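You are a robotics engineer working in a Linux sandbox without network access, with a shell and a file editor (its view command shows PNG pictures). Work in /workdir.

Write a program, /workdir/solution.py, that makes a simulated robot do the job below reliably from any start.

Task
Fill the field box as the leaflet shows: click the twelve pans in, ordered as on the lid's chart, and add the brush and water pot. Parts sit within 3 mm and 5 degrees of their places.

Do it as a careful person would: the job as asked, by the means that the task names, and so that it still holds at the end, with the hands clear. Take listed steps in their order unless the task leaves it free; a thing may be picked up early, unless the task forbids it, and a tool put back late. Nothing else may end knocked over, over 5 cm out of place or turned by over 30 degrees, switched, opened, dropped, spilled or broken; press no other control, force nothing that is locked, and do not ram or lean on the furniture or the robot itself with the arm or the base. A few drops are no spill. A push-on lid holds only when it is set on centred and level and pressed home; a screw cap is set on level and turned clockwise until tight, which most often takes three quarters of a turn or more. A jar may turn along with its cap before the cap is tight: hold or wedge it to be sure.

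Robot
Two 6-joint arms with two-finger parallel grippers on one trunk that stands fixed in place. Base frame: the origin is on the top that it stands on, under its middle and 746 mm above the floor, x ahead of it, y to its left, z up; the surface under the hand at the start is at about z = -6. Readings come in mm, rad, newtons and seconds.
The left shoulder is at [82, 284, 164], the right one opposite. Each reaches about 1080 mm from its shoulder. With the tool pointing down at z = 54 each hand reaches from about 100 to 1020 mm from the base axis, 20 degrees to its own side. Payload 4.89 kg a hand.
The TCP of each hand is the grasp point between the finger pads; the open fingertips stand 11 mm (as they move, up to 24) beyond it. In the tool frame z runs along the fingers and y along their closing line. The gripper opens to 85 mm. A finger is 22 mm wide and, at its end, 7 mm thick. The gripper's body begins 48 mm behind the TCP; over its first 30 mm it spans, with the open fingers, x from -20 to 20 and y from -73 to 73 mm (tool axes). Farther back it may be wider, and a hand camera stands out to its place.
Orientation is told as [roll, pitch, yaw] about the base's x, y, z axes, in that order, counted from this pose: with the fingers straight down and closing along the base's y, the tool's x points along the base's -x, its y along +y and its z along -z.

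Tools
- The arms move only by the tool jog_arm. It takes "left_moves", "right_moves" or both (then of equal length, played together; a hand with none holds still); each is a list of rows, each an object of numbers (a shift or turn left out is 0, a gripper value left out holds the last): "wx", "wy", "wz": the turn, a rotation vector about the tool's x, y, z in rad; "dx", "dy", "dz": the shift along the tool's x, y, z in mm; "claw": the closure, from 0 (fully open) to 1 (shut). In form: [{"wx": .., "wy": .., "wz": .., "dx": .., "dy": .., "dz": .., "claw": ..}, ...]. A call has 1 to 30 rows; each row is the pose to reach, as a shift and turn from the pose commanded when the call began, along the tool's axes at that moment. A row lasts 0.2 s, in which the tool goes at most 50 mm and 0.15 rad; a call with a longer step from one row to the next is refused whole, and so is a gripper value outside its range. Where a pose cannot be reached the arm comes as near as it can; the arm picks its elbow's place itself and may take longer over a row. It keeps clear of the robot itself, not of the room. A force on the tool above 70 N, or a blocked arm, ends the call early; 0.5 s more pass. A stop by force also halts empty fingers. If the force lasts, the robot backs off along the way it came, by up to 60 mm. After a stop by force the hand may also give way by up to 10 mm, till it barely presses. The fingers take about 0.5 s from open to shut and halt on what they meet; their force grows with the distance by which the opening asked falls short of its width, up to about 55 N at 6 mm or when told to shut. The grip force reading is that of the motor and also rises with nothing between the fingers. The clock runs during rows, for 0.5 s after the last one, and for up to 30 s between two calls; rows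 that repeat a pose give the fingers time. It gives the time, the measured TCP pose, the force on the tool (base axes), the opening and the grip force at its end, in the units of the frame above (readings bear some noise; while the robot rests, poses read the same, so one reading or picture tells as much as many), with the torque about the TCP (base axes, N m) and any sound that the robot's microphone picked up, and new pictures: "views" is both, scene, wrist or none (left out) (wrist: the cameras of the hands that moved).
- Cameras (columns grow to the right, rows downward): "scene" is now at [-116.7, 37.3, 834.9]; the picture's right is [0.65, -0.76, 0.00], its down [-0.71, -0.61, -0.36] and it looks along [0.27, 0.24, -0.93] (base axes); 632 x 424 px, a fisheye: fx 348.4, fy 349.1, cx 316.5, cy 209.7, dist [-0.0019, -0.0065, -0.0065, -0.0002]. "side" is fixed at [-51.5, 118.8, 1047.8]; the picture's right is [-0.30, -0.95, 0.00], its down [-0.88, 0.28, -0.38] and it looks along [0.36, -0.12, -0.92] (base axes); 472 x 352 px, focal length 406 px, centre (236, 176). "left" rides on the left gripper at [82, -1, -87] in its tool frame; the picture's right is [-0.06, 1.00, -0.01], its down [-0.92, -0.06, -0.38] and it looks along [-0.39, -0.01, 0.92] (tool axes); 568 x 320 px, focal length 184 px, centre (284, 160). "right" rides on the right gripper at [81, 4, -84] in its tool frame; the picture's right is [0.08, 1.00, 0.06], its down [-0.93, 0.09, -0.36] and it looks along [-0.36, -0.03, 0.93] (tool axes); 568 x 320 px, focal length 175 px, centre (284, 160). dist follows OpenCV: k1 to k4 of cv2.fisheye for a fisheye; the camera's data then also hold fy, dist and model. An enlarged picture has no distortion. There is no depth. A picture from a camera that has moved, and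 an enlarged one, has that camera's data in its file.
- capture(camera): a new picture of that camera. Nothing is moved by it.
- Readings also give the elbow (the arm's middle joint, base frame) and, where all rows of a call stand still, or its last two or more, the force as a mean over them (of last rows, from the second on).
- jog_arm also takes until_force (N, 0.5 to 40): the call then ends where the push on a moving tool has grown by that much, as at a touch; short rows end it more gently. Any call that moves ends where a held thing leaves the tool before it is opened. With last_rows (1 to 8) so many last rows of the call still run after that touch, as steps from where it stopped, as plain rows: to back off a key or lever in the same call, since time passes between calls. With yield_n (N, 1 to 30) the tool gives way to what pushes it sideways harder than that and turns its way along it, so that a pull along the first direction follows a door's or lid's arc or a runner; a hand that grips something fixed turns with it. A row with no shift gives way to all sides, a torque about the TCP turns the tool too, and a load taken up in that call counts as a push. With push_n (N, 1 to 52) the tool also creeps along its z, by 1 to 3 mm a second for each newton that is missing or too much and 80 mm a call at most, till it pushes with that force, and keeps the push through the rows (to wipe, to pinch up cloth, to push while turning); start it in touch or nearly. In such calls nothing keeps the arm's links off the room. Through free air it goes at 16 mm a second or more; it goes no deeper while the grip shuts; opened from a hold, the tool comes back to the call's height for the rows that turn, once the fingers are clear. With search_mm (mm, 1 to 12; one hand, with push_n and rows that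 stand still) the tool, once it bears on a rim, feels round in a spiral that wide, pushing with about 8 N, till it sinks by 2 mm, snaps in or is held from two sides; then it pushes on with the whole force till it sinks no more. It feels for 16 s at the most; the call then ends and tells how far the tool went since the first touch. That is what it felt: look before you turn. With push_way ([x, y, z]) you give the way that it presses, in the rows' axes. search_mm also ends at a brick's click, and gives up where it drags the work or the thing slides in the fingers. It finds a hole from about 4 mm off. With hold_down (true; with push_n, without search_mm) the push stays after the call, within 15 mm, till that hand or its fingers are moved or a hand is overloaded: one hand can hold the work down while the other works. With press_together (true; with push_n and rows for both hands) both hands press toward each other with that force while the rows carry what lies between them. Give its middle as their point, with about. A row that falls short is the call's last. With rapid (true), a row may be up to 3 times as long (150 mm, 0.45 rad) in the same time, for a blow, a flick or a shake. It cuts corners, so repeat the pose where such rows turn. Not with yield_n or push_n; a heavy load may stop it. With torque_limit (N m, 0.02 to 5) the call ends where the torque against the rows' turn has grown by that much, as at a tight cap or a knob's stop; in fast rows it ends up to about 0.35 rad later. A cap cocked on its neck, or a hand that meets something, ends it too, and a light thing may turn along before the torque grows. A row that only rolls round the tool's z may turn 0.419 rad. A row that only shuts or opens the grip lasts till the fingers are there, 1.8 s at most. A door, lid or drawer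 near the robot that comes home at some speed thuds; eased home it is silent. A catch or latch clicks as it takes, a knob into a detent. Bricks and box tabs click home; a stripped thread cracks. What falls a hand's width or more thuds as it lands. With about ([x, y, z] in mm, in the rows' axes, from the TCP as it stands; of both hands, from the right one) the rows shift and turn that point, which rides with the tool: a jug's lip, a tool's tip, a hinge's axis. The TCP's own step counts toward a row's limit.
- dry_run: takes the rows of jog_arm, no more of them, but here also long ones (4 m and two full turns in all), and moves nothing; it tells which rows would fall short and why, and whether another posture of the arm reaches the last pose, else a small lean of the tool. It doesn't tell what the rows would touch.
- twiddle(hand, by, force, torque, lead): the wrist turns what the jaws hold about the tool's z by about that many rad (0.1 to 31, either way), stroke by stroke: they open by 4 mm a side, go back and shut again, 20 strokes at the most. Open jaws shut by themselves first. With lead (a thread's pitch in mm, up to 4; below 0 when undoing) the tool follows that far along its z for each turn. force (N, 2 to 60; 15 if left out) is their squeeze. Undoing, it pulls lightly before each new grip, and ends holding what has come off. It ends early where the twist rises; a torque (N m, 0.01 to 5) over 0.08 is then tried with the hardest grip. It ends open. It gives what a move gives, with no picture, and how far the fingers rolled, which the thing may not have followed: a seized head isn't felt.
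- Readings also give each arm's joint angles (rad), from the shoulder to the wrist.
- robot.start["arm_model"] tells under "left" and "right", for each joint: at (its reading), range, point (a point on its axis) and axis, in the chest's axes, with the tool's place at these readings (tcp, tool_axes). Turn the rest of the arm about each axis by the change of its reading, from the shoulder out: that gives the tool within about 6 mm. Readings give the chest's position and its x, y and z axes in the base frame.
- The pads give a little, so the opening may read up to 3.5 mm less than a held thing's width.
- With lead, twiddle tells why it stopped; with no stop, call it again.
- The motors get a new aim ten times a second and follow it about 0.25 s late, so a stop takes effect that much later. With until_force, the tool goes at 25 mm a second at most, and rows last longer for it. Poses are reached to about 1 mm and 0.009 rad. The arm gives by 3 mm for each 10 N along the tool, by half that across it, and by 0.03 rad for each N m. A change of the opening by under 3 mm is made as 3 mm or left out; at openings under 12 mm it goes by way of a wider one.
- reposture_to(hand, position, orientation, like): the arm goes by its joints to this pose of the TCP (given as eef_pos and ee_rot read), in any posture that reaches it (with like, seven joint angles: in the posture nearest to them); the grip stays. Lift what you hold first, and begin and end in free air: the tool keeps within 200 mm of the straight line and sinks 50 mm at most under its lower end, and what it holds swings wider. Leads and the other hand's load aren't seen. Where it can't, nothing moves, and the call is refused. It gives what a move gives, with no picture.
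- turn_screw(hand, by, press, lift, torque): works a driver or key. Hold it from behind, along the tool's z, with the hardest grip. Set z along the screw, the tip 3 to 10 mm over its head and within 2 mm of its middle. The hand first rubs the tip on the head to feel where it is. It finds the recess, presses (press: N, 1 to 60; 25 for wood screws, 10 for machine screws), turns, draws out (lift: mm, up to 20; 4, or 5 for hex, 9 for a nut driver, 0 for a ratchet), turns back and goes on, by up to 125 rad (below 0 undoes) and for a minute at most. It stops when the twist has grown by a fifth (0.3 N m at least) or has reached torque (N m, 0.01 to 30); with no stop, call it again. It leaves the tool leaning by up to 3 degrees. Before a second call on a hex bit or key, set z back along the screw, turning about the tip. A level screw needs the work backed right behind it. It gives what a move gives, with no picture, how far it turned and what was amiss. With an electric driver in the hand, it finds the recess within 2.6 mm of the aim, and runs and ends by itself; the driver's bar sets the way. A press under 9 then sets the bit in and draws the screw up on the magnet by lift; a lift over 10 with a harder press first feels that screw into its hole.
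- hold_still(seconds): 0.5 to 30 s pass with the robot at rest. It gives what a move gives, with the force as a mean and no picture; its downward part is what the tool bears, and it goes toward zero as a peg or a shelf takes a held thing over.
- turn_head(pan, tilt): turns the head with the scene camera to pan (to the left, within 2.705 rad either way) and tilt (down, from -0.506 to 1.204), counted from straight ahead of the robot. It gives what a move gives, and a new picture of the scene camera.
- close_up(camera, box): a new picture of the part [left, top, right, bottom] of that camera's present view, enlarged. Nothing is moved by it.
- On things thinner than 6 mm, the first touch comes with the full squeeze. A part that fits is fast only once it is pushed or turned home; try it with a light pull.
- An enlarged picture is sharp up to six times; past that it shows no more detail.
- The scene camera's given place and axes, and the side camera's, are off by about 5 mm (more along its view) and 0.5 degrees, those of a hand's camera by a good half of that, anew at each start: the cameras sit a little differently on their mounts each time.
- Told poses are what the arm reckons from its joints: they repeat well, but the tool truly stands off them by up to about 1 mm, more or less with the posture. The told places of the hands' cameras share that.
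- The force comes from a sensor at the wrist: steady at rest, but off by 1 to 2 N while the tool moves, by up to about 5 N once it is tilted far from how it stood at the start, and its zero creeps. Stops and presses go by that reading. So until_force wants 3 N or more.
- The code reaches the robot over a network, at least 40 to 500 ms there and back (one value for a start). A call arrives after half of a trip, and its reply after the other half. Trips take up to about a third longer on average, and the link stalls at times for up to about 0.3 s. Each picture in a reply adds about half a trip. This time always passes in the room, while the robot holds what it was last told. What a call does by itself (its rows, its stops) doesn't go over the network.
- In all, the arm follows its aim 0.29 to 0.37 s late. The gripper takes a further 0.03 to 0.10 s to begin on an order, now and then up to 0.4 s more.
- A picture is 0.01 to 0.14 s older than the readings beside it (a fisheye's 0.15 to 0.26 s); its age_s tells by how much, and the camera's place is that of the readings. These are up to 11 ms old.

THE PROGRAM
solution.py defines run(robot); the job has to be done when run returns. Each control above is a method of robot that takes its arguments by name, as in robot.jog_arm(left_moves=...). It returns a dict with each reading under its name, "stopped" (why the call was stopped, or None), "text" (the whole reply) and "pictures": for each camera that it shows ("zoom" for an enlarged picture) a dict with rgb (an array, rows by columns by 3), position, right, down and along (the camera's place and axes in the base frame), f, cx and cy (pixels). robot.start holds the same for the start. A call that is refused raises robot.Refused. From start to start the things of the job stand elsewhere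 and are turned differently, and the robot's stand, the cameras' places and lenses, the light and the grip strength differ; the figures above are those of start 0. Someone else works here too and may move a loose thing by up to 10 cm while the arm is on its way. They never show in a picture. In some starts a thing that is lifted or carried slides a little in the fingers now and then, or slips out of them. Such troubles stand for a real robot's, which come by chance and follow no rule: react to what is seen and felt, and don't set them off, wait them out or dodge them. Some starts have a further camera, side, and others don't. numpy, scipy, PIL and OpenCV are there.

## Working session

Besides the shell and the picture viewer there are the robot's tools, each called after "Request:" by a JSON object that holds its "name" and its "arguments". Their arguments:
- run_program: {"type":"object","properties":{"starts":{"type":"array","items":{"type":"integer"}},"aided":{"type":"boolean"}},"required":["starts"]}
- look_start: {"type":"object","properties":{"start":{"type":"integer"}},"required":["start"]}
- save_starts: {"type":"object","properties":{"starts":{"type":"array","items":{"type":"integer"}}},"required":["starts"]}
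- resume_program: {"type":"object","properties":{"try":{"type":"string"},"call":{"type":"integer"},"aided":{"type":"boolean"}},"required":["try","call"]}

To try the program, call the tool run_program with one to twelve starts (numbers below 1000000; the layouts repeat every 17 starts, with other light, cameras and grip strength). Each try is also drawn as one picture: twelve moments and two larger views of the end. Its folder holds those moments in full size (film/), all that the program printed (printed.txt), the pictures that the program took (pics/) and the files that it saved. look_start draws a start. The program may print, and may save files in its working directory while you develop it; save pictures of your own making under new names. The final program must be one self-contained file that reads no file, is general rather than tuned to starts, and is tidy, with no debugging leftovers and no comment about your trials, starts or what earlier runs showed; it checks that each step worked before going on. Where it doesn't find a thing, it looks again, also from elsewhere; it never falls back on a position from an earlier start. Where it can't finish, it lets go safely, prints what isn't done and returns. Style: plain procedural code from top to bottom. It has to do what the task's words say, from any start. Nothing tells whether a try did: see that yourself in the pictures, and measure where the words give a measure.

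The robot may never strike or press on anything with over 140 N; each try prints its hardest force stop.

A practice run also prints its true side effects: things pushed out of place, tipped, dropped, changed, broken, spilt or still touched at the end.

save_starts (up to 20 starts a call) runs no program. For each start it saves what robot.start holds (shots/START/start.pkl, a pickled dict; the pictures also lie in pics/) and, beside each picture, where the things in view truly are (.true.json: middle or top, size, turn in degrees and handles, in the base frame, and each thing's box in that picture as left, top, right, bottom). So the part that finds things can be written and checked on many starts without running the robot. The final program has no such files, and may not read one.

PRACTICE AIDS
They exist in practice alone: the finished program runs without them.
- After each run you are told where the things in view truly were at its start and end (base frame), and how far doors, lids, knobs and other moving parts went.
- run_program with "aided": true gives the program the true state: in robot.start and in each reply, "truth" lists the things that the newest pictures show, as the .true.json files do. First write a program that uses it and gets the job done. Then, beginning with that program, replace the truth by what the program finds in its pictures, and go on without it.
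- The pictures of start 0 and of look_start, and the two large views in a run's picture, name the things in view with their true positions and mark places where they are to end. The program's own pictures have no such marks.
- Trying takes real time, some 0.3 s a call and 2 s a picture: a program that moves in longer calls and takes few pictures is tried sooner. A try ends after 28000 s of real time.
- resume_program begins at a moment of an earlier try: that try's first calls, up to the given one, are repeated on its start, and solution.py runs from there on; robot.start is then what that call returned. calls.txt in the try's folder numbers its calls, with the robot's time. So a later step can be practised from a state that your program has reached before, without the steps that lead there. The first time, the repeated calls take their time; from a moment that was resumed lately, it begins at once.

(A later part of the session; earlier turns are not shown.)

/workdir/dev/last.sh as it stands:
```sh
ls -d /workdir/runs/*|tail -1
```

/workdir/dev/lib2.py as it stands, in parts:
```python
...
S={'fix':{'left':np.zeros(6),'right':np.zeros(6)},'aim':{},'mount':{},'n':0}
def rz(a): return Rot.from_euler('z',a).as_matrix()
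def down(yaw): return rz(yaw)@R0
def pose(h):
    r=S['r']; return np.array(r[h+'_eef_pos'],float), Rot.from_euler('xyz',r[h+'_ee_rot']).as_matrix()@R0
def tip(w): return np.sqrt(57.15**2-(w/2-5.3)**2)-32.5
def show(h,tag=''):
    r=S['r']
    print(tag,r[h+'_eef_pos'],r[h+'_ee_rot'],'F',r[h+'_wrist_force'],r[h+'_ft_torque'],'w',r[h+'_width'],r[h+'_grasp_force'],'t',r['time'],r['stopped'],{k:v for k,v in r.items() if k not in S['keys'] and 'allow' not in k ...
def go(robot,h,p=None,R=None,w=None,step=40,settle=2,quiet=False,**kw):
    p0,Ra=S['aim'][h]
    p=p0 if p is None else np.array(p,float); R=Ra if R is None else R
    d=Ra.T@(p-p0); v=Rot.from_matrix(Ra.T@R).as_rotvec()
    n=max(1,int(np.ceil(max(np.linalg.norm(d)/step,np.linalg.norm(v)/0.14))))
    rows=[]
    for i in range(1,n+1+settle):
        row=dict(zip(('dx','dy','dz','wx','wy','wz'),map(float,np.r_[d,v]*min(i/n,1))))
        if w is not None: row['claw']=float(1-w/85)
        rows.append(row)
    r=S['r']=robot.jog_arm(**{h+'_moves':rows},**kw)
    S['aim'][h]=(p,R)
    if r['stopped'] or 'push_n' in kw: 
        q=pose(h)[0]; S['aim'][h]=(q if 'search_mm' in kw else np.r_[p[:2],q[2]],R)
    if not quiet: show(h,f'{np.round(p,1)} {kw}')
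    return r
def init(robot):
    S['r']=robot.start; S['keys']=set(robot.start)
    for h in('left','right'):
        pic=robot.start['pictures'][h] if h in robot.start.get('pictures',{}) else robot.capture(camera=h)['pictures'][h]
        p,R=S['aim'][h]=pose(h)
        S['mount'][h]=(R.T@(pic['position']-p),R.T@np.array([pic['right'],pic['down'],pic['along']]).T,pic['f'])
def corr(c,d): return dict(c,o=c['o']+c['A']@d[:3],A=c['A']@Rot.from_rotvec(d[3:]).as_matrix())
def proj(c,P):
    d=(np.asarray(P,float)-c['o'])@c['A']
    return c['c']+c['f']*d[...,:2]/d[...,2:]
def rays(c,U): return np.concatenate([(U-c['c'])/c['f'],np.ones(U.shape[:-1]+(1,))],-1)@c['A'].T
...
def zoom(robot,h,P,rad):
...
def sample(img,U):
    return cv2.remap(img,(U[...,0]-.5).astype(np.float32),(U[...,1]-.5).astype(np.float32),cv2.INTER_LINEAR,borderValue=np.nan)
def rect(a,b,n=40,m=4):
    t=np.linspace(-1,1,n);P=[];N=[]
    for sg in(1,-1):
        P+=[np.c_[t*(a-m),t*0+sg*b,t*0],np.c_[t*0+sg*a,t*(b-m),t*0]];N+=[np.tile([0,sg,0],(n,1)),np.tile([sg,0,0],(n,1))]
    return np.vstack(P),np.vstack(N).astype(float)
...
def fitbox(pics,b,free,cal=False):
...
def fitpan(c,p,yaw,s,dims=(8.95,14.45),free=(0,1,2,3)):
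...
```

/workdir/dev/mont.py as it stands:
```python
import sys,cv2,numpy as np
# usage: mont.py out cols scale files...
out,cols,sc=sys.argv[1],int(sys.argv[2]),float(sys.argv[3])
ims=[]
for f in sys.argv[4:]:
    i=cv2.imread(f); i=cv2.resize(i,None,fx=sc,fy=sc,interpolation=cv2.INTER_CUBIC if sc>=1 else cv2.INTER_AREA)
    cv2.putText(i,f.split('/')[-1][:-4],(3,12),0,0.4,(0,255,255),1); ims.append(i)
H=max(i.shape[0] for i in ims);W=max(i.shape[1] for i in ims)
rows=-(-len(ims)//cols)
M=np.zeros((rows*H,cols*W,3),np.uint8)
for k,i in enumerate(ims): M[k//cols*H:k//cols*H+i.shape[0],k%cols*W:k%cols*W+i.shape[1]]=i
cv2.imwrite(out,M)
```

```bash
cd /workdir; R=$(sh dev/last.sh); echo $R; sed -e "s/{'stopped in.*//; s/(left hand): the force on the tool changed by as much as was asked; the commanded pose now lies on the row's line, as far along as the tool got//" $R/printed.txt | cut -c1-250 ;  python3 dev/mont.py dev/a.png 4 0.85 $(ls $R/pics/*zoom.png | tail -35 | awk 'NR%7>=3 && NR%7!=4 || NR%7==0')
```

```text
/workdir/runs/006_start0
box [295.7886  89.3813  -2.0054  -1.7498   0.9342   1.4029  -0.783   -1.1736  -0.0012   0.0001   0.0004] 400 0.059
[297.8 100.4  33. ] {} [297.5, 100.8, 32.6] [-0.002, 0.0, 1.391] F [0.2, 0.8, 1.1] [-0.1, 0.03, -0.01] w 0.0 44.2 t 23.5 None {}
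[297.8 100.4  13. ] {'until_force': 4} [298.0, 100.2, 23.1] [-0.002, 0.0, 1.393] F [0.0, -0.5, 0.5] [0.07, 0.01, -0.02] w 0.0 44.6 t 27.0 stopped in row 13  
dz 0.7017021209659666
[ 1.41364528 -0.51455778 -1.82179199 -0.00117713  0.00012742  0.00044903]
===== vermilion
pan [415.903 360.634  10.481  -0.282   8.95   14.45 ] 64 0.015 rim [1.16 1.17 1.14 1.13]
[415.9 360.6  29. ] {'until_force': 5} [415.4, 360.6, 29.1] [0.0, -0.002, -0.283] F [0.4, 0.5, 1.0] [-0.07, 0.06, -0.01] w 42.0 0.0 t 41.7 None {}
[415.9 360.6  29. ] {} [415.4, 360.6, 29.1] [0.0, -0.002, -0.283] F [0.4, 0.1, 1.3] [-0.02, 0.07, -0.01] w 28.0 54.6 t 43.7 None {}
box [295.593   89.3252  -1.5544  -1.7495   0.9342   0.       0.       0.       0.       0.       0.    ] 123 0.06
pan [282.703  20.677  61.348  -1.754   8.95   14.45 ] 38 0.009 rim [0.48 1.12 0.57 1.09]
in hand [ 0.30973625 -0.76084646 18.81940574] -0.006283996444121032
[326.1  94.9  33. ] {} [325.8, 95.0, 33.2] [0.003, -0.002, -1.749] F [0.4, -0.5, 1.1] [0.07, 0.06, -0.02] w 28.0 54.3 t 55.3 None {}
[326.1  94.9  23. ] {'until_force': 4} [326.1, 94.6, 29.3] [0.002, -0.002, -1.749] F [1.3, 0.0, -2.8] [0.03, 0.16, 0.01] w 28.0 55.0 t 58.3 stopped in row 6  {'heard': 'snap', 'stopped in row 6 (left hand)': "the force on the tool changed by as much 
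[326.1  94.9  27.3] {} [326.2, 94.5, 29.3] [0.002, -0.002, -1.749] F [0.0, 0.6, 3.2] [0.04, 0.21, -0.02] w 28.0 54.9 t 61.1 None {}
[326.1  94.9  25.3] {} [326.2, 94.5, 29.3] [0.002, -0.002, -1.745] F [-1.2, 1.4, 9.0] [0.1, 0.24, -0.19] w 28.0 54.7 t 63.0 None {}
[326.1  94.9  23.3] {} [326.2, 94.5, 29.3] [0.002, -0.002, -1.745] F [-2.5, 2.5, 14.4] [0.09, 0.27, -0.19] w 28.0 54.6 t 65.0 None {}
[326.1  94.9  21.3] {} [326.2, 94.5, 29.3] [0.002, -0.002, -1.747] F [-3.5, 3.3, 20.2] [0.12, 0.33, -0.21] w 28.0 54.7 t 67.0 None {}
[326.1  94.9  19.3] {} [326.3, 94.5, 29.3] [0.002, -0.002, -1.747] F [-5.1, 4.3, 25.9] [0.14, 0.33, -0.24] w 28.0 54.5 t 69.1 None {}
[326.1  94.9  29.3] {} [326.1, 94.6, 29.3] [0.002, -0.002, -1.74] F [0.6, 0.0, -2.8] [0.04, 0.17, -0.05] w 28.0 54.3 t 72.5 None {}
[326.1  94.9  29.3] {} [326.0, 94.5, 30.1] [0.002, -0.002, -1.74] F [0.4, 0.4, -0.6] [-0.06, 0.06, -0.02] w 36.0 0.0 t 74.5 None {}
pan [326.776 101.316  23.688  -1.741   8.95   14.45 ] 45 0.011 rim [0.86 1.55 0.9  1.05]
seated [-18.56397128  30.56809223  27.02122301] 0.008187440510375232
===== magenta
pan [323.329 310.39   10.559  -2.273   8.95   14.45 ] 64 0.017 rim [1.12 1.16 1.14 1.13]
[323.3 310.4  29. ] {'until_force': 5} [322.9, 310.3, 30.5] [0.002, 0.0, -2.269] F [0.2, -0.1, 1.0] [0.04, 0.02, 0.0] w 42.0 0.1 t 92.7 None {}
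[323.3 310.4  29. ] {} [323.0, 310.3, 30.7] [0.0, 0.0, -2.274] F [-0.7, -0.2, 3.9] [0.05, -0.01, -0.01] w 28.0 55.1 t 94.7 None {}
box [295.9638  86.9696  -1.4887  -1.741    0.9342   0.       0.       0.       0.       0.       0.    ] 119 0.049
numpy/_core/fromnumeric.py:3860: RuntimeWarning: Mean of empty slice.
  return _methods._mean(a, axis=axis, dtype=dtype,
numpy/_core/_methods.py:144: RuntimeWarning: invalid value encountered in scalar divide
  ret = ret.dtype.type(ret / rcount)
pan [282.732  96.67  169.6    -1.755   8.95   14.45 ] 0 nan rim [0. 0. 0. 0.]
in hand [ 75.57465706 -13.66098015 -88.48210426] -0.0025040962339741846
[322.6  -6.8 -74.3] {} [295.9, 6.1, 31.3] [-0.003, 0.003, -1.753] F [1.4, -1.5, 3.4] [-0.06, 0.07, -0.02] w 0.0 44.7 t 104.6 stopped in row 3 (left hand): the force on the tool passed its limit at 169 N (the readings are from after the stop); the com
Traceback (most recent call last):
  File "solution.py", line 130, in run
    go(robot,h,p+[0,0,-4],step=1,settle=0,until_force=4); zoom(robot,h,seat,35)
    ~~^^^^^^^^^^^^^^^^^^^^^^^^^^^^^^^^^^^^^^^^^^^^^^^^^^
  File "solution.py", line 25, in go
    r=S['r']=robot.jog_arm(**{h+'_moves':rows},**kw)
             ~~~~~~~~~~~~~^^^^^^^^^^^^^^^^^^^^^^^^^^
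Refused: the rows must be a list of 1 to 30 entries
```

View /workdir/dev/a.png

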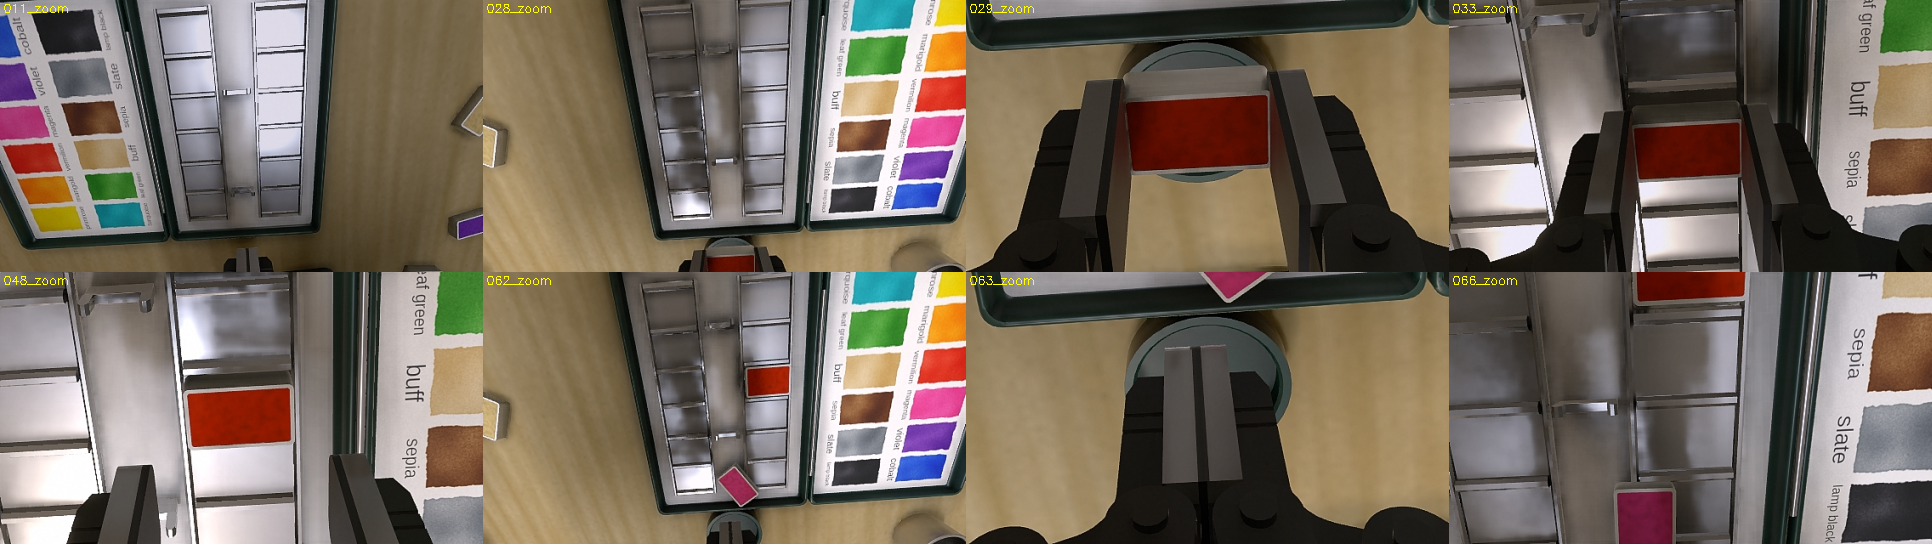

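```bash
cd /workdir; cat > dev/t.py <<'E'
import sys; sys.path.insert(0,'dev')
from lib2 import *
b=np.array([295.593,89.3252,-1.4,-1.7495,0.9342])
out=[]
for k in(4,6,7,8,9,11):
    c=pickle.load(open(f'runs/006_start0/z{k:02d}.pkl','rb')); print(c['tool'][0])
    X,Y=np.meshgrid(np.arange(-55,25,.125),np.arange(62,-8,-.125))
    P=b[:3]+b[4]*np.stack([X,Y,X*0+2],-1)@rz(b[3]).T
    o=np.nan_to_num(sample(c['rgb'].astype(np.float32),proj(c,P)))[...,::-1]; o=(255*(o/255)**.7).astype(np.uint8).copy()
    for x in(-48,-24,0): cv2.line(o,((x+55)*8,0),((x+55)*8,600),(0,255,0))
    for y in(15,45): cv2.line(o,(0,(62-y)*8),(700,(62-y)*8),(0,255,0))
    out.append(o)
cv2.imwrite('dev/a.png',np.vstack([np.hstack(out[:3]),np.hstack(out[3:])]))
E
python3 dev/t.py; cat runs/006_start0/calls.txt | tail -22
```

```text
[283.34692024  20.28411141  80.17156484]
[325.84159231  94.92896752  33.31813658]
[326.27073458  94.55617852  29.52501089]
[326.38467659  94.4797175   29.50306368]
[325.65248396  94.89718593  68.09720631]
[282.37360488  19.71739295  81.24790647]
29 65.0 s jog_arm
30 67.0 s jog_arm
31 69.1 s jog_arm
32 69.6 s close_up
33 72.5 s jog_arm
34 74.5 s jog_arm
35 76.4 s jog_arm
36 77.0 s close_up
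37 79.0 s jog_arm
38 82.8 s jog_arm
39 87.6 s jog_arm
40 88.3 s close_up
41 90.3 s jog_arm
42 92.7 s jog_arm
43 94.7 s jog_arm
44 96.7 s jog_arm
45 99.8 s jog_arm
46 100.5 s close_up
47 101.3 s close_up
48 103.2 s jog_arm
49 104.6 s jog_arm
50 105.1 s close_up
```

View /workdir/dev/a.png

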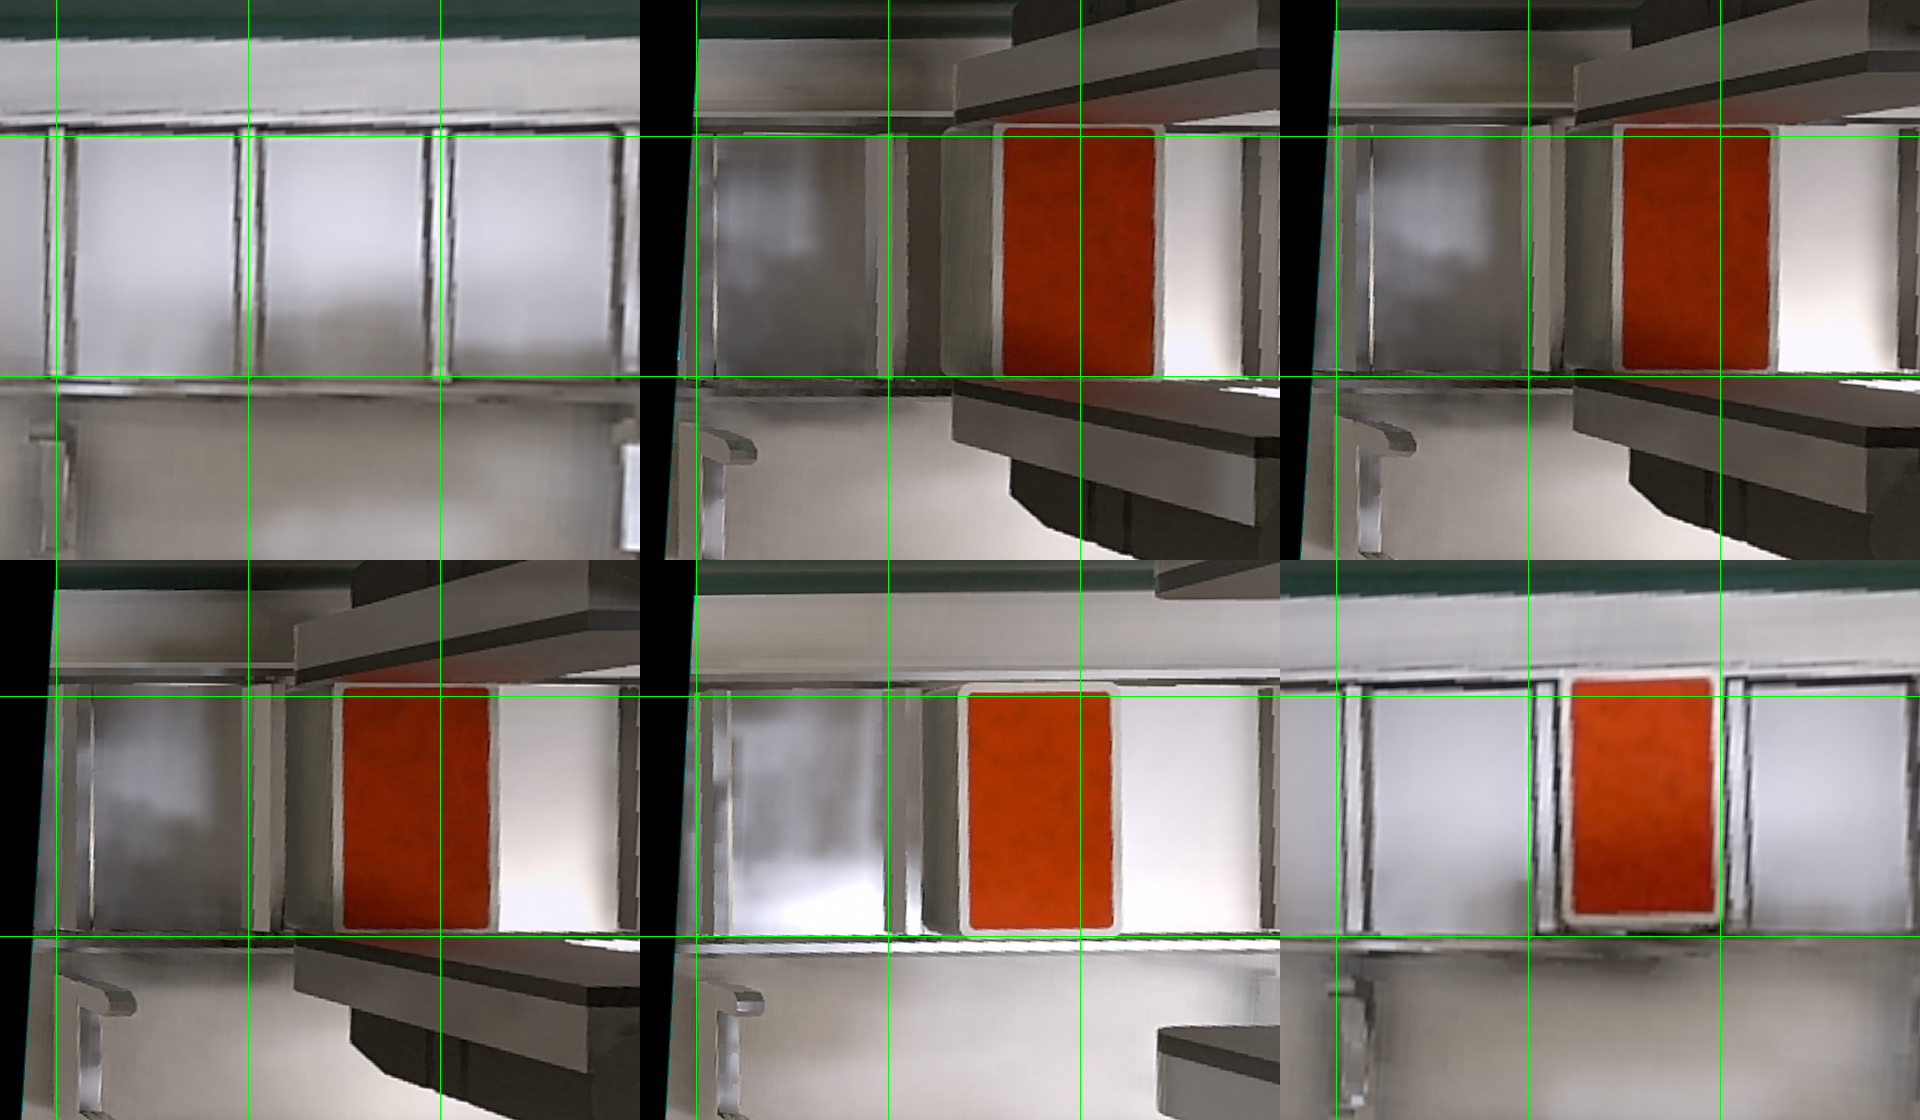

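```bash
cd /workdir; cat >> dev/lib2.py <<'E'
def paint_edges(c,P,N,reach):
    g=cv2.GaussianBlur(c['rgb'].astype(np.float32).min(2),(0,0),0.8)
    t=np.arange(-reach-1,reach+1.01,0.1); i=np.arange(len(P))
    v=np.nan_to_num(sample(g,proj(c,P[:,None]+t[None,:,None]*N[:,None])))
    rise=np.log((v[:,14:-6]+25)/(v[:,6:-14]+25))
    first=rise>np.maximum(0.12,0.5*rise.max(1,keepdims=True))
    k=np.argmax(first,1)+10
    j=np.clip(k[:,None]+np.arange(-2,11),0,len(t)-1)
    w=np.maximum(np.gradient(v,axis=1)[i[:,None],j],0)**3+1e-9
    return proj(c,P+((w*t[j]).sum(1)/w.sum(1))[:,None]*N),first.any(1)
def fit_outline(c,p,R,pts,nrm,find,slack,reaches):
    x=np.zeros(6); slack=np.array(slack,float)
    place=lambda x:(p+R@x[:3],R@Rot.from_rotvec(x[3:]).as_matrix())
    for reach in reaches:
        q,Q=place(x); U,ok=find(c,q+pts@Q.T,nrm@Q.T,reach); D=rays(c,U)
        def res(x):
            q,Q=place(x); d=D@Q; o=(c['o']-q)@Q
            return ((o-d*o[2]/d[:,2:]-pts)*nrm).sum(1)
        for it in range(8):
            r=res(x); J=np.array([(res(x+e)-r)/1e-4 for e in np.eye(6)*1e-4]).T
            w=ok/(1+(r/max(0.1,reach*0.6**it))**2)**2/0.3**2
            x-=np.linalg.solve(J.T@(J*w[:,None])+np.diag(slack**-2.),J.T@(w*r)+x/slack**2)
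    r=res(x)
    return *place(x),(ok&(abs(r)<0.3)).mean()
def fitpan2(c,p,yaw,s,slack=(5,5,3,1e-3,1e-3,.2)):
    P,N=rect(8.4*s,13.9*s,16,2)
    q,Q,good=fit_outline(c,np.array(p,float),rz(yaw),P,N,paint_edges,slack,(4,2,1))
    print('pan',np.round(q,2),np.round(Rot.from_matrix(Q).as_euler('xyz',degrees=True),1),good)
    return q,np.arctan2(Q[1,0],Q[0,0]),good
E
cat > dev/t.py <<'E'
import sys; sys.path.insert(0,'dev')
from lib2 import *
def ld(f):
    q=pickle.load(open(f,'rb')); return dict(rgb=q['rgb'],o=q['position'],A=np.array([q['right'],q['down'],q['along']]).T,f=q['f'],c=np.array([q['cx'],q['cy']]))
d=np.array([ 1.41364528,-0.51455778,-1.82179199,-0.00117713,0.00012742,0.00044903]); s=0.9375
for i,(P,yaw) in enumerate((([323,309,10],50-180),([134,117,4],-39),([311,-149,10],-16),([418,480,4],144-180))):
    for k in(0,1):
        c=corr(ld(f'runs/005_start0/z{2*i+k:02d}.pkl'),d)
        fitpan(c,P,np.radians(yaw),s); fitpan2(c,P,np.radians(yaw),s)
c=pickle.load(open(f'runs/006_start0/z05.pkl','rb')); q,R=c['tool']; G=fitpan2(c,q+R[:,2]*18.3,-1.75,s,(5,5,3,1e-3,.2,.2))[0]; print(R.T@(G-q))
b=np.array([295.9638,86.9696,-1.4887,-1.741,s])
for k in(9,11):
    c=pickle.load(open(f'runs/006_start0/z{k:02d}.pkl','rb')); G=fitpan2(c,[326,93,10],-1.75,s)[0]; print(rz(b[3]).T@(G-b[:3])/s)
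E
python3 dev/t.py
```

```text
pan [323.47  309.993  10.091  -2.274   8.95   14.45 ] 64 0.029 rim [1.18 1.17 1.14 1.13]
pan [323.34 309.84   9.74] [  -0.    -0.  -130.3] 1.0
pan [323.474 309.995  10.065  -2.273   8.95   14.45 ] 64 0.018 rim [1.09 1.13 1.11 1.07]
pan [323.46 309.98   9.99] [   0.    -0.  -130.3] 1.0
pan [133.093 116.97    4.259  -0.677   8.95   14.45 ] 64 0.025 rim [1.12 1.06 1.09 1.08]
pan [133.13 116.94   4.16] [ -0.   -0.  -38.8] 1.0
pan [133.133 116.909   4.182  -0.677   8.95   14.45 ] 64 0.031 rim [1.1  1.04 1.08 1.07]
pan [133.13 116.9    4.18] [  0.   -0.  -38.7] 1.0
pan [ 310.418 -149.272   10.569   -0.287    8.95    14.45 ] 64 0.02 rim [1.13 1.08 1.11 1.1 ]
pan [ 310.46 -149.29   10.48] [ -0.   -0.  -16.5] 1.0
pan [ 310.456 -149.274   10.488   -0.288    8.95    14.45 ] 64 0.025 rim [1.13 1.08 1.08 1.08]
pan [ 310.49 -149.3    10.39] [ -0.   -0.  -16.5] 1.0
pan [417.75  480.472   4.05   -0.641   8.95   14.45 ] 64 0.019 rim [1.08 1.17 1.13 1.14]
pan [417.83 480.43   3.88] [  0.   -0.  -36.7] 1.0
pan [417.609 480.61    4.379  -0.641   8.95   14.45 ] 64 0.019 rim [1.1  1.09 1.09 1.1 ]
pan [417.61 480.6    4.37] [ -0.   -0.  -36.7] 1.0
pan [282.93  19.72  60.18] [   0.    -0.6 -100.5] 1.0
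[-0.59499092 -0.3743756  19.99094482]
pan [325.56  94.05   9.63] [  0.   -0.  -99.7] 1.0
[-12.79426073  29.83614837  11.85721707]
pan [325.94  93.3    6.81] [ -0.   -0.  -99.4] 1.0
[-12.0744835   30.36750188   8.84843052]
```

```bash
cd /workdir && python3 - <<'E'
s=open('dev/lib2.py').read()
s=s.replace("    d=Ra.T@(p-p0); v=Rot","    assert p[2]>5 and (p[2]>40 or step<=3 or p[2]>=p0[2]-.01), p\n    d=Ra.T@(p-p0); v=Rot")
s=s.replace("    if not quiet: show","    if not quiet or r['stopped'] or 'heard' in r: show")
s=s.replace("r['time'],r['stopped'],{k:v for k,v in r.items() if k not in S['keys'] and 'allow' not in k and 'mean' not in k}","r['time'],str(r['stopped'])[:90].replace('the force on the tool changed by as much as was asked','touch'),{k:v for k,v in r.items() if k not in S['keys'] and 'allow' not in k and 'mean' not in k and 'stopped' not in k}")
s=s.replace("r[h+'_eef_pos'],r[h+'_ee_rot'],'F',r[h+'_wrist_force'],r[h+'_ft_torque']","r[h+'_eef_pos'],'F',r[h+'_wrist_force']")
open('dev/lib2.py','w').write(s)
E
cat dev/lib2.py > solution.py; cat >> solution.py <<'E'
def run(robot):
    init(robot); h='left'
    T={t['name'].split()[0]:t for t in robot.start['truth']}
    go(robot,'right',[420,-430,280],quiet=True)
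    go(robot,h,[330,250,200],w=0,quiet=True)
    b=np.array([295,89,-2,np.radians(-100),0.94]); pics=[]
    for dy,z in((0,70),(90,220),(180,70)):
        R=down(b[3]+np.radians(dy)); p=b[:3]-R[:,0]*50; p[2]=z
        go(robot,h,p,R,settle=3,quiet=True); pics.append(zoom(robot,h,b[:3],100))
    b,d=fitbox(pics,b,[0,1,2,3,4],True)
    W=lambda P: b[:3]+b[4]*rz(b[3])@np.array(P,float)
    go(robot,h,W([-12,0,0])+[0,0,45],quiet=True); go(robot,h,W([-12,0,0])+[0,0,16],step=1,settle=0,until_force=4)
    dz=pose(h)[0][2]-tip(0)-b[2]; print('dz',dz)
    b[2]+=dz; d[:3]+=pics[0]['A'].T@[0,0,dz]; S['fix'][h]=d; print(d)
    go(robot,h,W([-12,0,0])+[0,0,80],quiet=True)
    for name,col,row,off in(('vermilion',2,1,(0,0)),('magenta',3,1,(1.5,0)),('leaf',1,-1,(0,2)),('buff',2,-1,(0,0)),('sepia',3,-1,(3,0))):
        print('=====',name)
        if name not in T: continue
        t=T[name]; P=np.array(t['centre'])+[0,0,5]; yaw=np.radians((t['yaw']+150)%180-150)
        go(robot,h,None,down(-0.3),quiet=True)
        go(robot,h,[P[0],P[1],70],down(yaw),w=42,settle=3,quiet=True)
        c=zoom(robot,h,P,30); P,yaw,good=fitpan2(c,P,yaw,b[4])
        if good<.8: continue
        go(robot,h,P+[0,0,40],down(yaw),quiet=True); go(robot,h,P+[0,0,tip(28)-6],step=3,until_force=5)
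        go(robot,h,w=0); q,Rq=pose(h); g=Rq.T@(P-q); print('grasp',g); go(robot,h,[P[0],P[1],70],quiet=True)
        R=down(b[3]); p=b[:3]-R[:,0]*35; p[2]=80
        go(robot,h,p,R,settle=3,quiet=True)
        if S['r']['left_width']<20: print('LOST'); zoom(robot,h,pose(h)[0]-[0,0,80],300); continue
        c=zoom(robot,h,b[:3],100); b,_=fitbox([c],b,[0,1,2,3])
        q,Rq=pose(h); G=q+Rq@g
        c=zoom(robot,h,G,25); G,gy,good=fitpan2(c,G,b[3],b[4],(5,5,3,1e-3,.2,.2)); q,Rq=c['tool']; g2=Rq.T@(G-q); gyaw=gy-np.arctan2(-Rq[1,0],-Rq[0,0]); print('in hand',g2,gyaw)
        g[1]=0
        if good>.8 and np.linalg.norm(g2-g)>2: g=g2
        R=down(b[3]); seat=W([(col-2.5)*24+off[0],row*30.3+off[1],12]); p=seat-R@g
        go(robot,h,p+[0,0,20],R,quiet=True); go(robot,h,p+[0,0,6],R,step=3); zoom(robot,h,seat,35)
        r=go(robot,h,p+[0,0,-4],step=1,settle=0,until_force=4)
        for k in range(7):
            if 'heard' in r: break
            r=go(robot,h,S['aim'][h][0]-[0,0,2],step=1)
        go(robot,h,np.r_[p[:2],pose(h)[0][2]],step=2)
        go(robot,h,w=34); go(robot,h,p+[0,0,40],settle=3,quiet=True)
        c=zoom(robot,h,seat,35); Q,qy,good=fitpan2(c,seat,b[3],b[4]); print('seated',rz(b[3]).T@(Q-b[:3])/b[4],qy-b[3])
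        go(robot,h,p+[0,0,60],quiet=True)
E
```

```text
(no output)
```

Request:
{"name": "run_program", "arguments": {"starts": [0,17,34], "aided": true}}

```text
start 0: the program ran to its end; ended at 272 s after 128 calls; force stops 1, the hardest at 70 N; side effects: none; picture: runs/007_start0/film.png
truly, at the start (base frame, mm): field box middle [291.0, 66.0, 4.0], turned -100.0 degrees; travel brush middle [305.0, 467.0, 0.0], turned 172.0 degrees; steel water pot middle [436.0, -62.0, 10.0], turned -48.0 degrees; primrose paint pan middle [188.0, -319.0, -1.0], turned -76.0 degrees; marigold paint pan middle [391.0, -202.0, 6.0], turned 177.0 degrees; vermilion paint pan middle [417.0, 361.0, 5.0], turned 164.0 degrees; magenta paint pan middle [323.0, 309.0, 5.0], turned 50.0 degrees; violet paint pan middle [129.0, 206.0, -1.0], turned -83.0 degrees; cobalt paint pan middle [311.0, -204.0, 6.0], turned 119.0 degrees; turquoise paint pan middle [387.0, -127.0, 6.0], turned 169.0 degrees; leaf green paint pan middle [413.0, 266.0, 5.0], turned -41.0 degrees; buff paint pan middle [134.0, 117.0, -1.0], turned -39.0 degrees; sepia paint pan middle [418.0, 480.0, -1.0], turned 144.0 degrees; slate paint pan middle [311.0, -149.0, 6.0], turned -16.0 degrees; lamp black paint pan middle [166.0, 252.0, -1.0], turned 76.0 degrees; field box leaflet middle [621.0, 74.0, 127.0], turned -102.0 degrees
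truly, at the end (base frame, mm): field box middle [292.0, 65.0, 4.0], turned -100.0 degrees; travel brush middle [305.0, 467.0, 0.0], turned 172.0 degrees; steel water pot middle [436.0, -62.0, 10.0], turned -48.0 degrees; primrose paint pan middle [188.0, -319.0, -1.0], turned -76.0 degrees; marigold paint pan middle [391.0, -202.0, 6.0], turned 177.0 degrees; vermilion paint pan middle [326.0, 94.0, 5.0], turned 80.0 degrees; magenta paint pan middle [322.0, 72.0, 5.0], turned 81.0 degrees; violet paint pan middle [129.0, 206.0, -1.0], turned -83.0 degrees; cobalt paint pan middle [311.0, -204.0, 6.0], turned 119.0 degrees; turquoise paint pan middle [387.0, -127.0, 6.0], turned 169.0 degrees; leaf green paint pan middle [275.0, 126.0, 6.0], turned -100.0 degrees; buff paint pan middle [270.0, 104.0, 5.0], turned -100.0 degrees; sepia paint pan middle [266.0, 83.0, 6.0], turned 80.0 degrees; slate paint pan middle [311.0, -149.0, 6.0], turned -16.0 degrees; lamp black paint pan middle [166.0, 252.0, -1.0], turned 76.0 degrees; field box lid middle [414.0, 67.0, -2.0], turned to 180.0 degrees (shut 0.0, open 180.0)
truly, parts that move: field box lid turns from 0 (shut) to 180 (open) degrees: 180 at the start, 180 to 180 on the way, 180 at the end
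st at 70 N'}
[267.5 106.   29.1] {} [267.5, 106.4, 29.1] F [0.4, -0.4, 1.2] w 34.0 0.1 t 212.2 None {'stops so far': '1, the hardest at 70 N'}
pan [267.34 106.52  10.56] [  -0.    -0.  -101.9] 1.0
seated [-12.49398185 -30.57220828  12.94150835] -0.0029552099696159573
===== sepia
pan [417.69 480.81   4.44] [  0.   -0.  -36.6] 1.0
[417.7 480.8  22.4] {'until_force': 5} [416.9, 481.1, 21.4] F [0.6, -0.7, 0.6] w 42.0 0.0 t 230.5 None {'stops so far': '1, the hardest at 70 N'}
[417.7 480.8  22.4] {} [417.0, 481.1, 21.6] F [0.7, -0.6, 0.5] w 28.0 54.7 t 232.6 None {'stops so far': '1, the hardest at 70 N'}
grasp [-0.68987535  0.20786681 17.16535554]
box [292.619   89.3732  -1.5705  -1.7772   0.935    0.       0.       0.       0.       0.       0.    ] 134 0.06
pan [285.27  54.44  62.38] [  -0.    -0.5 -101.7] 1.0
in hand [-0.89306828 -0.16294036 17.79554005] -0.005245464166633296
[262.2  82.1  32.8] {} [262.3, 82.7, 32.8] F [-0.4, -0.2, 0.7] w 28.0 54.1 t 245.2 None {'stops so far': '1, the hardest at 70 N'}
[262.2  82.1  22.8] {'until_force': 4} [262.3, 82.7, 31.0] F [0.5, 0.0, 0.3] w 28.0 54.8 t 248.1 stopped in row 5 (left hand): touch; the c {'stops so far': '1, the hardest at 70 N'}
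[262.2  82.1  29. ] {} [262.4, 82.7, 31.0] F [-0.1, 1.0, 5.6] w 28.0 54.2 t 250.1 None {'stops so far': '1, the hardest at 70 N'}
[262.2  82.1  27. ] {} [262.4, 82.6, 31.0] F [-0.8, 2.0, 10.8] w 28.0 54.7 t 252.1 None {'stops so far': '1, the hardest at 70 N'}
[262.2  82.1  25. ] {} [262.5, 82.5, 31.0] F [-4.3, 3.8, 18.7] w 28.0 55.3 t 254.1 None {'stops so far': '1, the hardest at 70 N'}
[262.2  82.1  23. ] {} [262.5, 82.3, 30.9] F [-5.6, 5.7, 25.5] w 28.0 54.6 t 256.0 None {'stops so far': '1, the hardest at 70 N'}
[262.2  82.1  21. ] {} [262.5, 82.3, 30.8] F [-4.7, 5.7, 27.8] w 28.0 54.9 t 258.0 None {'stops so far': '1, the hardest at 70 N'}
[262.2  82.1  19. ] {} [262.5, 82.3, 30.5] F [-7.5, 8.7, 37.7] w 28.0 54.5 t 260.0 None {'stops so far': '1, the hardest at 70 N'}
[262.2  82.1  17. ] {} [262.6, 82.5, 30.1] F [-6.8, 8.2, 37.8] w 28.0 54.7 t 262.0 None {'stops so far': '1, the hardest at 70 N'}
[262.2  82.1  30.1] {} [262.4, 82.4, 30.0] F [-0.9, 0.3, 0.9] w 28.0 54.7 t 264.9 None {'stops so far': '1, the hardest at 70 N'}
[262.2  82.1  30.1] {} [262.4, 82.4, 30.1] F [-0.3, 0.1, 0.6] w 34.0 0.1 t 266.9 None {'stops so far': '1, the hardest at 70 N'}
pan [265.86  83.19  11.32] [  -0.    -0.  -100.1] 1.0
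seated [ 12.33863024 -26.65957589  13.7833484 ] 0.029569069193090325

start 17: the program ran to its end; ended at 215 s after 108 calls; force stops 0; side effects: field buff was dropped, not set down; picture: runs/007_start17/film.png
truly, at the start (base frame, mm): field box middle [291.0, 66.0, 4.0], turned -100.0 degrees; travel brush middle [305.0, 467.0, 0.0], turned 172.0 degrees; steel water pot middle [436.0, -62.0, 10.0], turned -48.0 degrees; primrose paint pan middle [188.0, -319.0, -1.0], turned -76.0 degrees; marigold paint pan middle [391.0, -202.0, 6.0], turned 177.0 degrees; vermilion paint pan middle [417.0, 361.0, 5.0], turned 164.0 degrees; magenta paint pan middle [323.0, 309.0, 5.0], turned 50.0 degrees; violet paint pan middle [129.0, 206.0, -1.0], turned -83.0 degrees; cobalt paint pan middle [311.0, -204.0, 6.0], turned 119.0 degrees; turquoise paint pan middle [387.0, -127.0, 6.0], turned 169.0 degrees; leaf green paint pan middle [413.0, 266.0, 5.0], turned -41.0 degrees; buff paint pan middle [134.0, 117.0, -1.0], turned -39.0 degrees; sepia paint pan middle [418.0, 480.0, -1.0], turned 144.0 degrees; slate paint pan middle [311.0, -149.0, 6.0], turned -16.0 degrees; lamp black paint pan middle [166.0, 252.0, -1.0], turned 76.0 degrees; field box leaflet middle [621.0, 74.0, 127.0], turned -102.0 degrees
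truly, at the end (base frame, mm): field box middle [326.0, 177.0, 11.0], turned -70.0 degrees; travel brush middle [305.0, 467.0, 0.0], turned 172.0 degrees; steel water pot middle [436.0, -62.0, 10.0], turned -48.0 degrees; primrose paint pan middle [188.0, -319.0, -1.0], turned -76.0 degrees; marigold paint pan middle [391.0, -202.0, 6.0], turned 177.0 degrees; vermilion paint pan middle [340.0, 220.0, 16.0], turned 110.0 degrees; magenta paint pan middle [348.0, 199.0, 14.0], turned 111.0 degrees; violet paint pan middle [129.0, 206.0, -1.0], turned -83.0 degrees; cobalt paint pan middle [311.0, -204.0, 6.0], turned 119.0 degrees; turquoise paint pan middle [387.0, -127.0, 6.0], turned 169.0 degrees; leaf green paint pan middle [406.0, 287.0, 5.0], turned -54.0 degrees; buff paint pan middle [276.0, 250.0, 21.0], turned 151.0 degrees; sepia paint pan middle [164.0, 212.0, -1.0], turned -51.0 degrees; slate paint pan middle [311.0, -149.0, 6.0], turned -16.0 degrees; lamp black paint pan middle [166.0, 252.0, -1.0], turned 76.0 degrees; pan tray middle [345.0, 332.0, 3.0], turned -98.0 degrees
truly, parts that move: field box lid turns from 0 (shut) to 180 (open) degrees: 180 at the start, 179.7 to 180 on the way, 179.7 at the end
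} [245.8, 238.4, 178.9] F [0.4, 0.3, -0.2] w 28.1 75.5 t 149.1 None {}
[245.3 238.1 177.1] {} [245.8, 238.4, 176.9] F [0.1, -0.4, -0.4] w 28.1 75.5 t 150.9 None {}
[245.3 238.1 175.1] {} [246.0, 238.6, 175.0] F [-0.4, -0.2, -0.4] w 28.1 75.7 t 152.8 None {}
[245.3 238.1 173.1] {} [245.8, 238.3, 173.0] F [0.0, 0.0, -0.3] w 28.1 75.7 t 154.6 None {}
[245.3 238.1 171.1] {} [245.7, 238.3, 171.2] F [-0.2, 0.3, -0.1] w 28.1 75.7 t 156.5 None {}
[245.3 238.1 169.1] {} [245.9, 238.3, 169.0] F [0.2, 0.3, -0.6] w 28.1 76.0 t 158.3 None {}
[245.3 238.1 169. ] {} [245.9, 238.3, 169.0] F [0.5, 0.4, -0.6] w 28.1 75.5 t 159.9 None {}
[245.3 238.1 169. ] {} [245.9, 238.3, 168.9] F [0.3, 0.2, -0.2] w 33.6 0.0 t 161.7 None {'heard': 'thud'}
pan [244.72 237.18 166.96] [   0.     0.  -100.9] 0.0
seated [-12.  -30.3  12. ] 0.0
===== sepia
pan [417.85 480.42   4.17] [  0.   -0.  -36.9] 1.0
[417.8 480.4  22.2] {'until_force': 5} [418.4, 480.6, 22.4] F [-0.2, 0.1, -0.4] w 41.6 0.1 t 178.3 None {}
[417.8 480.4  22.2] {} [418.4, 480.6, 22.5] F [0.0, 0.0, -0.4] w 28.1 75.2 t 180.2 None {}
grasp [ 0.36699564 -0.47678058 18.33285329]
box [270.416  220.798  155.7356  -1.7614   0.935    0.       0.       0.       0.       0.       0.    ] 6 0.0
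pan [262.94 187.    61.15] [   0.    -0.2 -101.2] 1.0
in hand [ 0.22080419 -0.34884477 18.75704006] -0.006517191466268946
[239.9 212.  191.3] {} [239.9, 212.6, 190.9] F [0.3, -0.3, -0.3] w 28.1 75.5 t 191.2 None {}
[239.9 212.  181.3] {'until_force': 4} [240.2, 212.7, 181.6] F [0.3, 0.4, -0.7] w 28.1 75.4 t 194.7 None {}
[239.9 212.  179.3] {} [240.1, 212.6, 179.5] F [0.3, 0.0, -0.4] w 28.1 75.2 t 196.6 None {}
[239.9 212.  177.3] {} [240.0, 212.5, 177.2] F [0.0, 0.0, -0.2] w 28.1 75.7 t 198.4 None {}
[239.9 212.  175.3] {} [240.2, 212.6, 175.1] F [-0.3, -0.6, -0.3] w 28.1 75.5 t 200.3 None {}
[239.9 212.  173.3] {} [240.2, 212.6, 173.4] F [0.2, -0.1, -0.4] w 28.1 74.9 t 202.1 None {}
[239.9 212.  171.3] {} [240.1, 212.5, 171.1] F [-0.2, -0.3, -0.6] w 28.1 75.7 t 203.9 None {}
[239.9 212.  169.3] {} [240.1, 212.8, 168.7] F [0.0, -0.5, -0.3] w 28.1 75.6 t 205.8 None {}
[239.9 212.  167.3] {} [240.0, 212.6, 167.0] F [0.0, 0.0, -0.7] w 28.1 75.8 t 207.6 None {}
[239.9 212.  167. ] {} [240.0, 212.6, 167.1] F [-0.2, -0.4, -1.0] w 28.1 75.5 t 209.2 None {}
[239.9 212.  167. ] {} [240.0, 212.6, 167.0] F [-0.5, -0.2, -1.0] w 33.6 0.0 t 211.1 None {'heard': 'thud, thud'}
pan [239.94 212.39 166.96] [   0.     0.  -100.9] 0.0
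seated [ 15.  -30.3  12. ] 0.0

start 34: the program ran to its end; ended at 218 s after 126 calls; force stops 0; side effects: none; picture: runs/007_start34/film.png
truly, at the start (base frame, mm): field box middle [291.0, 66.0, 4.0], turned -100.0 degrees; travel brush middle [305.0, 467.0, 0.0], turned 172.0 degrees; steel water pot middle [436.0, -62.0, 10.0], turned -48.0 degrees; primrose paint pan middle [188.0, -319.0, -1.0], turned -76.0 degrees; marigold paint pan middle [391.0, -202.0, 6.0], turned 177.0 degrees; vermilion paint pan middle [417.0, 361.0, 5.0], turned 164.0 degrees; magenta paint pan middle [323.0, 309.0, 5.0], turned 50.0 degrees; violet paint pan middle [129.0, 206.0, -1.0], turned -83.0 degrees; cobalt paint pan middle [311.0, -204.0, 6.0], turned 119.0 degrees; turquoise paint pan middle [387.0, -127.0, 6.0], turned 169.0 degrees; leaf green paint pan middle [413.0, 266.0, 5.0], turned -41.0 degrees; buff paint pan middle [134.0, 117.0, -1.0], turned -39.0 degrees; sepia paint pan middle [418.0, 480.0, -1.0], turned 144.0 degrees; slate paint pan middle [311.0, -149.0, 6.0], turned -16.0 degrees; lamp black paint pan middle [166.0, 252.0, -1.0], turned 76.0 degrees; field box leaflet middle [621.0, 74.0, 127.0], turned -102.0 degrees
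truly, at the end (base frame, mm): field box middle [288.0, 72.0, 4.0], turned -104.0 degrees; travel brush middle [305.0, 467.0, 0.0], turned 172.0 degrees; steel water pot middle [436.0, -62.0, 10.0], turned -48.0 degrees; primrose paint pan middle [188.0, -319.0, -1.0], turned -76.0 degrees; marigold paint pan middle [391.0, -202.0, 6.0], turned 177.0 degrees; vermilion paint pan middle [324.0, 99.0, 5.0], turned 76.0 degrees; magenta paint pan middle [319.0, 78.0, 6.0], turned 75.0 degrees; violet paint pan middle [129.0, 206.0, -1.0], turned -83.0 degrees; cobalt paint pan middle [311.0, -204.0, 6.0], turned 119.0 degrees; turquoise paint pan middle [387.0, -127.0, 6.0], turned 169.0 degrees; leaf green paint pan middle [276.0, 152.0, 8.0], turned -68.0 degrees; buff paint pan middle [269.0, 113.0, 5.0], turned -104.0 degrees; sepia paint pan middle [266.0, 91.0, 7.0], turned 75.0 degrees; slate paint pan middle [311.0, -149.0, 6.0], turned -16.0 degrees; lamp black paint pan middle [166.0, 252.0, -1.0], turned 76.0 degrees; field box lid middle [410.0, 66.0, -2.0], turned to 180.0 degrees (shut 0.0, open 180.0)
truly, parts that move: field box lid turns from 0 (shut) to 180 (open) degrees: 180 at the start, 180 to 180 on the way, 180 at the end
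853  95.7484  -1.6747  -1.8324   0.9359   0.       0.       0.       0.       0.       0.    ] 97 0.046
pan [283.09  55.98  59.97] [  -0.    -0.6 -102.9] 0.96875
in hand [-0.48578216 -0.61247334 18.89844936] -0.003272619378203112
[269.2 114.   33.3] {} [268.8, 113.8, 32.2] F [-0.1, 0.7, -0.2] w 28.1 73.8 t 165.8 None {}
[269.2 114.   23.3] {'until_force': 4} [268.8, 114.5, 28.3] F [1.2, 0.5, -3.1] w 28.1 73.3 t 168.1 stopped in row 6 (left hand): touch; the c {'heard': 'snap'}
[269.2 114.   28.3] {} [268.7, 114.5, 28.3] F [-1.3, 1.4, -2.2] w 28.1 73.7 t 169.6 None {}
[269.2 114.   28.3] {} [269.3, 114.2, 29.3] F [-0.1, 0.1, 0.5] w 33.6 0.0 t 171.2 None {}
pan [269.   114.35  10.32] [   0.    -0.  -104.9] 1.0
seated [-12.37565657 -30.61472026  12.81589077] 0.001856891377475467
===== sepia
pan [417.79 480.4    4.22] [  0.   -0.  -36.6] 1.0
[417.8 480.4  22.2] {'until_force': 5} [418.0, 480.3, 23.4] F [0.4, 0.5, 0.2] w 41.6 0.0 t 186.1 None {}
[417.8 480.4  22.2] {} [418.1, 480.4, 23.5] F [-0.3, 0.5, 3.2] w 28.1 73.3 t 187.7 None {}
grasp [ 0.24950863 -0.18974622 19.28019535]
box [293.1028  95.8398  -1.3706  -1.8279   0.9359   0.       0.       0.       0.       0.       0.    ] 130 0.053
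pan [284.21  61.72  60.78] [   0.    -0.3 -105. ] 1.0
in hand [ 0.09596706 -0.59151681 19.75224739] -0.0014686131020926751
[262.   89.2  35.1] {} [262.4, 89.4, 36.0] F [0.1, 0.5, 0.2] w 28.1 73.3 t 197.6 None {}
[262.   89.2  25.1] {'until_force': 4} [262.2, 89.3, 34.9] F [-0.6, 0.9, 0.5] w 28.1 73.7 t 199.4 stopped in row 3 (left hand): touch; the c {}
[262.   89.2  32.9] {} [261.9, 89.2, 32.9] F [-2.1, 1.0, 2.0] w 28.1 74.0 t 201.1 None {}
[262.   89.2  30.9] {} [261.8, 89.2, 32.9] F [-2.4, 2.4, 6.6] w 28.1 73.8 t 202.7 None {}
[262.   89.2  28.9] {} [261.9, 89.2, 32.9] F [-3.9, 3.0, 12.2] w 28.1 74.4 t 204.3 None {}
[262.   89.2  26.9] {} [261.8, 89.1, 32.9] F [-3.0, 3.6, 16.2] w 28.1 73.9 t 205.9 None {}
[262.   89.2  24.9] {} [261.9, 88.9, 32.9] F [-4.6, 5.6, 24.9] w 28.1 73.5 t 207.6 None {}
[262.   89.2  22.9] {} [261.8, 88.7, 32.8] F [-6.9, 7.3, 31.8] w 28.1 73.6 t 209.2 None {}
[262.   89.2  20.9] {} [261.7, 88.7, 32.7] F [-5.6, 2.4, 30.5] w 28.1 73.5 t 210.8 None {}
[262.   89.2  32.7] {} [261.6, 89.4, 32.7] F [-1.3, -0.3, 0.4] w 28.1 73.9 t 213.2 None {}
[262.   89.2  32.7] {} [261.3, 89.4, 32.6] F [-2.0, 0.7, -0.3] w 33.6 0.1 t 214.9 None {}
pan [265.78  89.91  12.84] [   0.    -0.  -103.7] 1.0
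seated [ 13.54728544 -26.62023576  15.18612191] 0.018887120209610364
```

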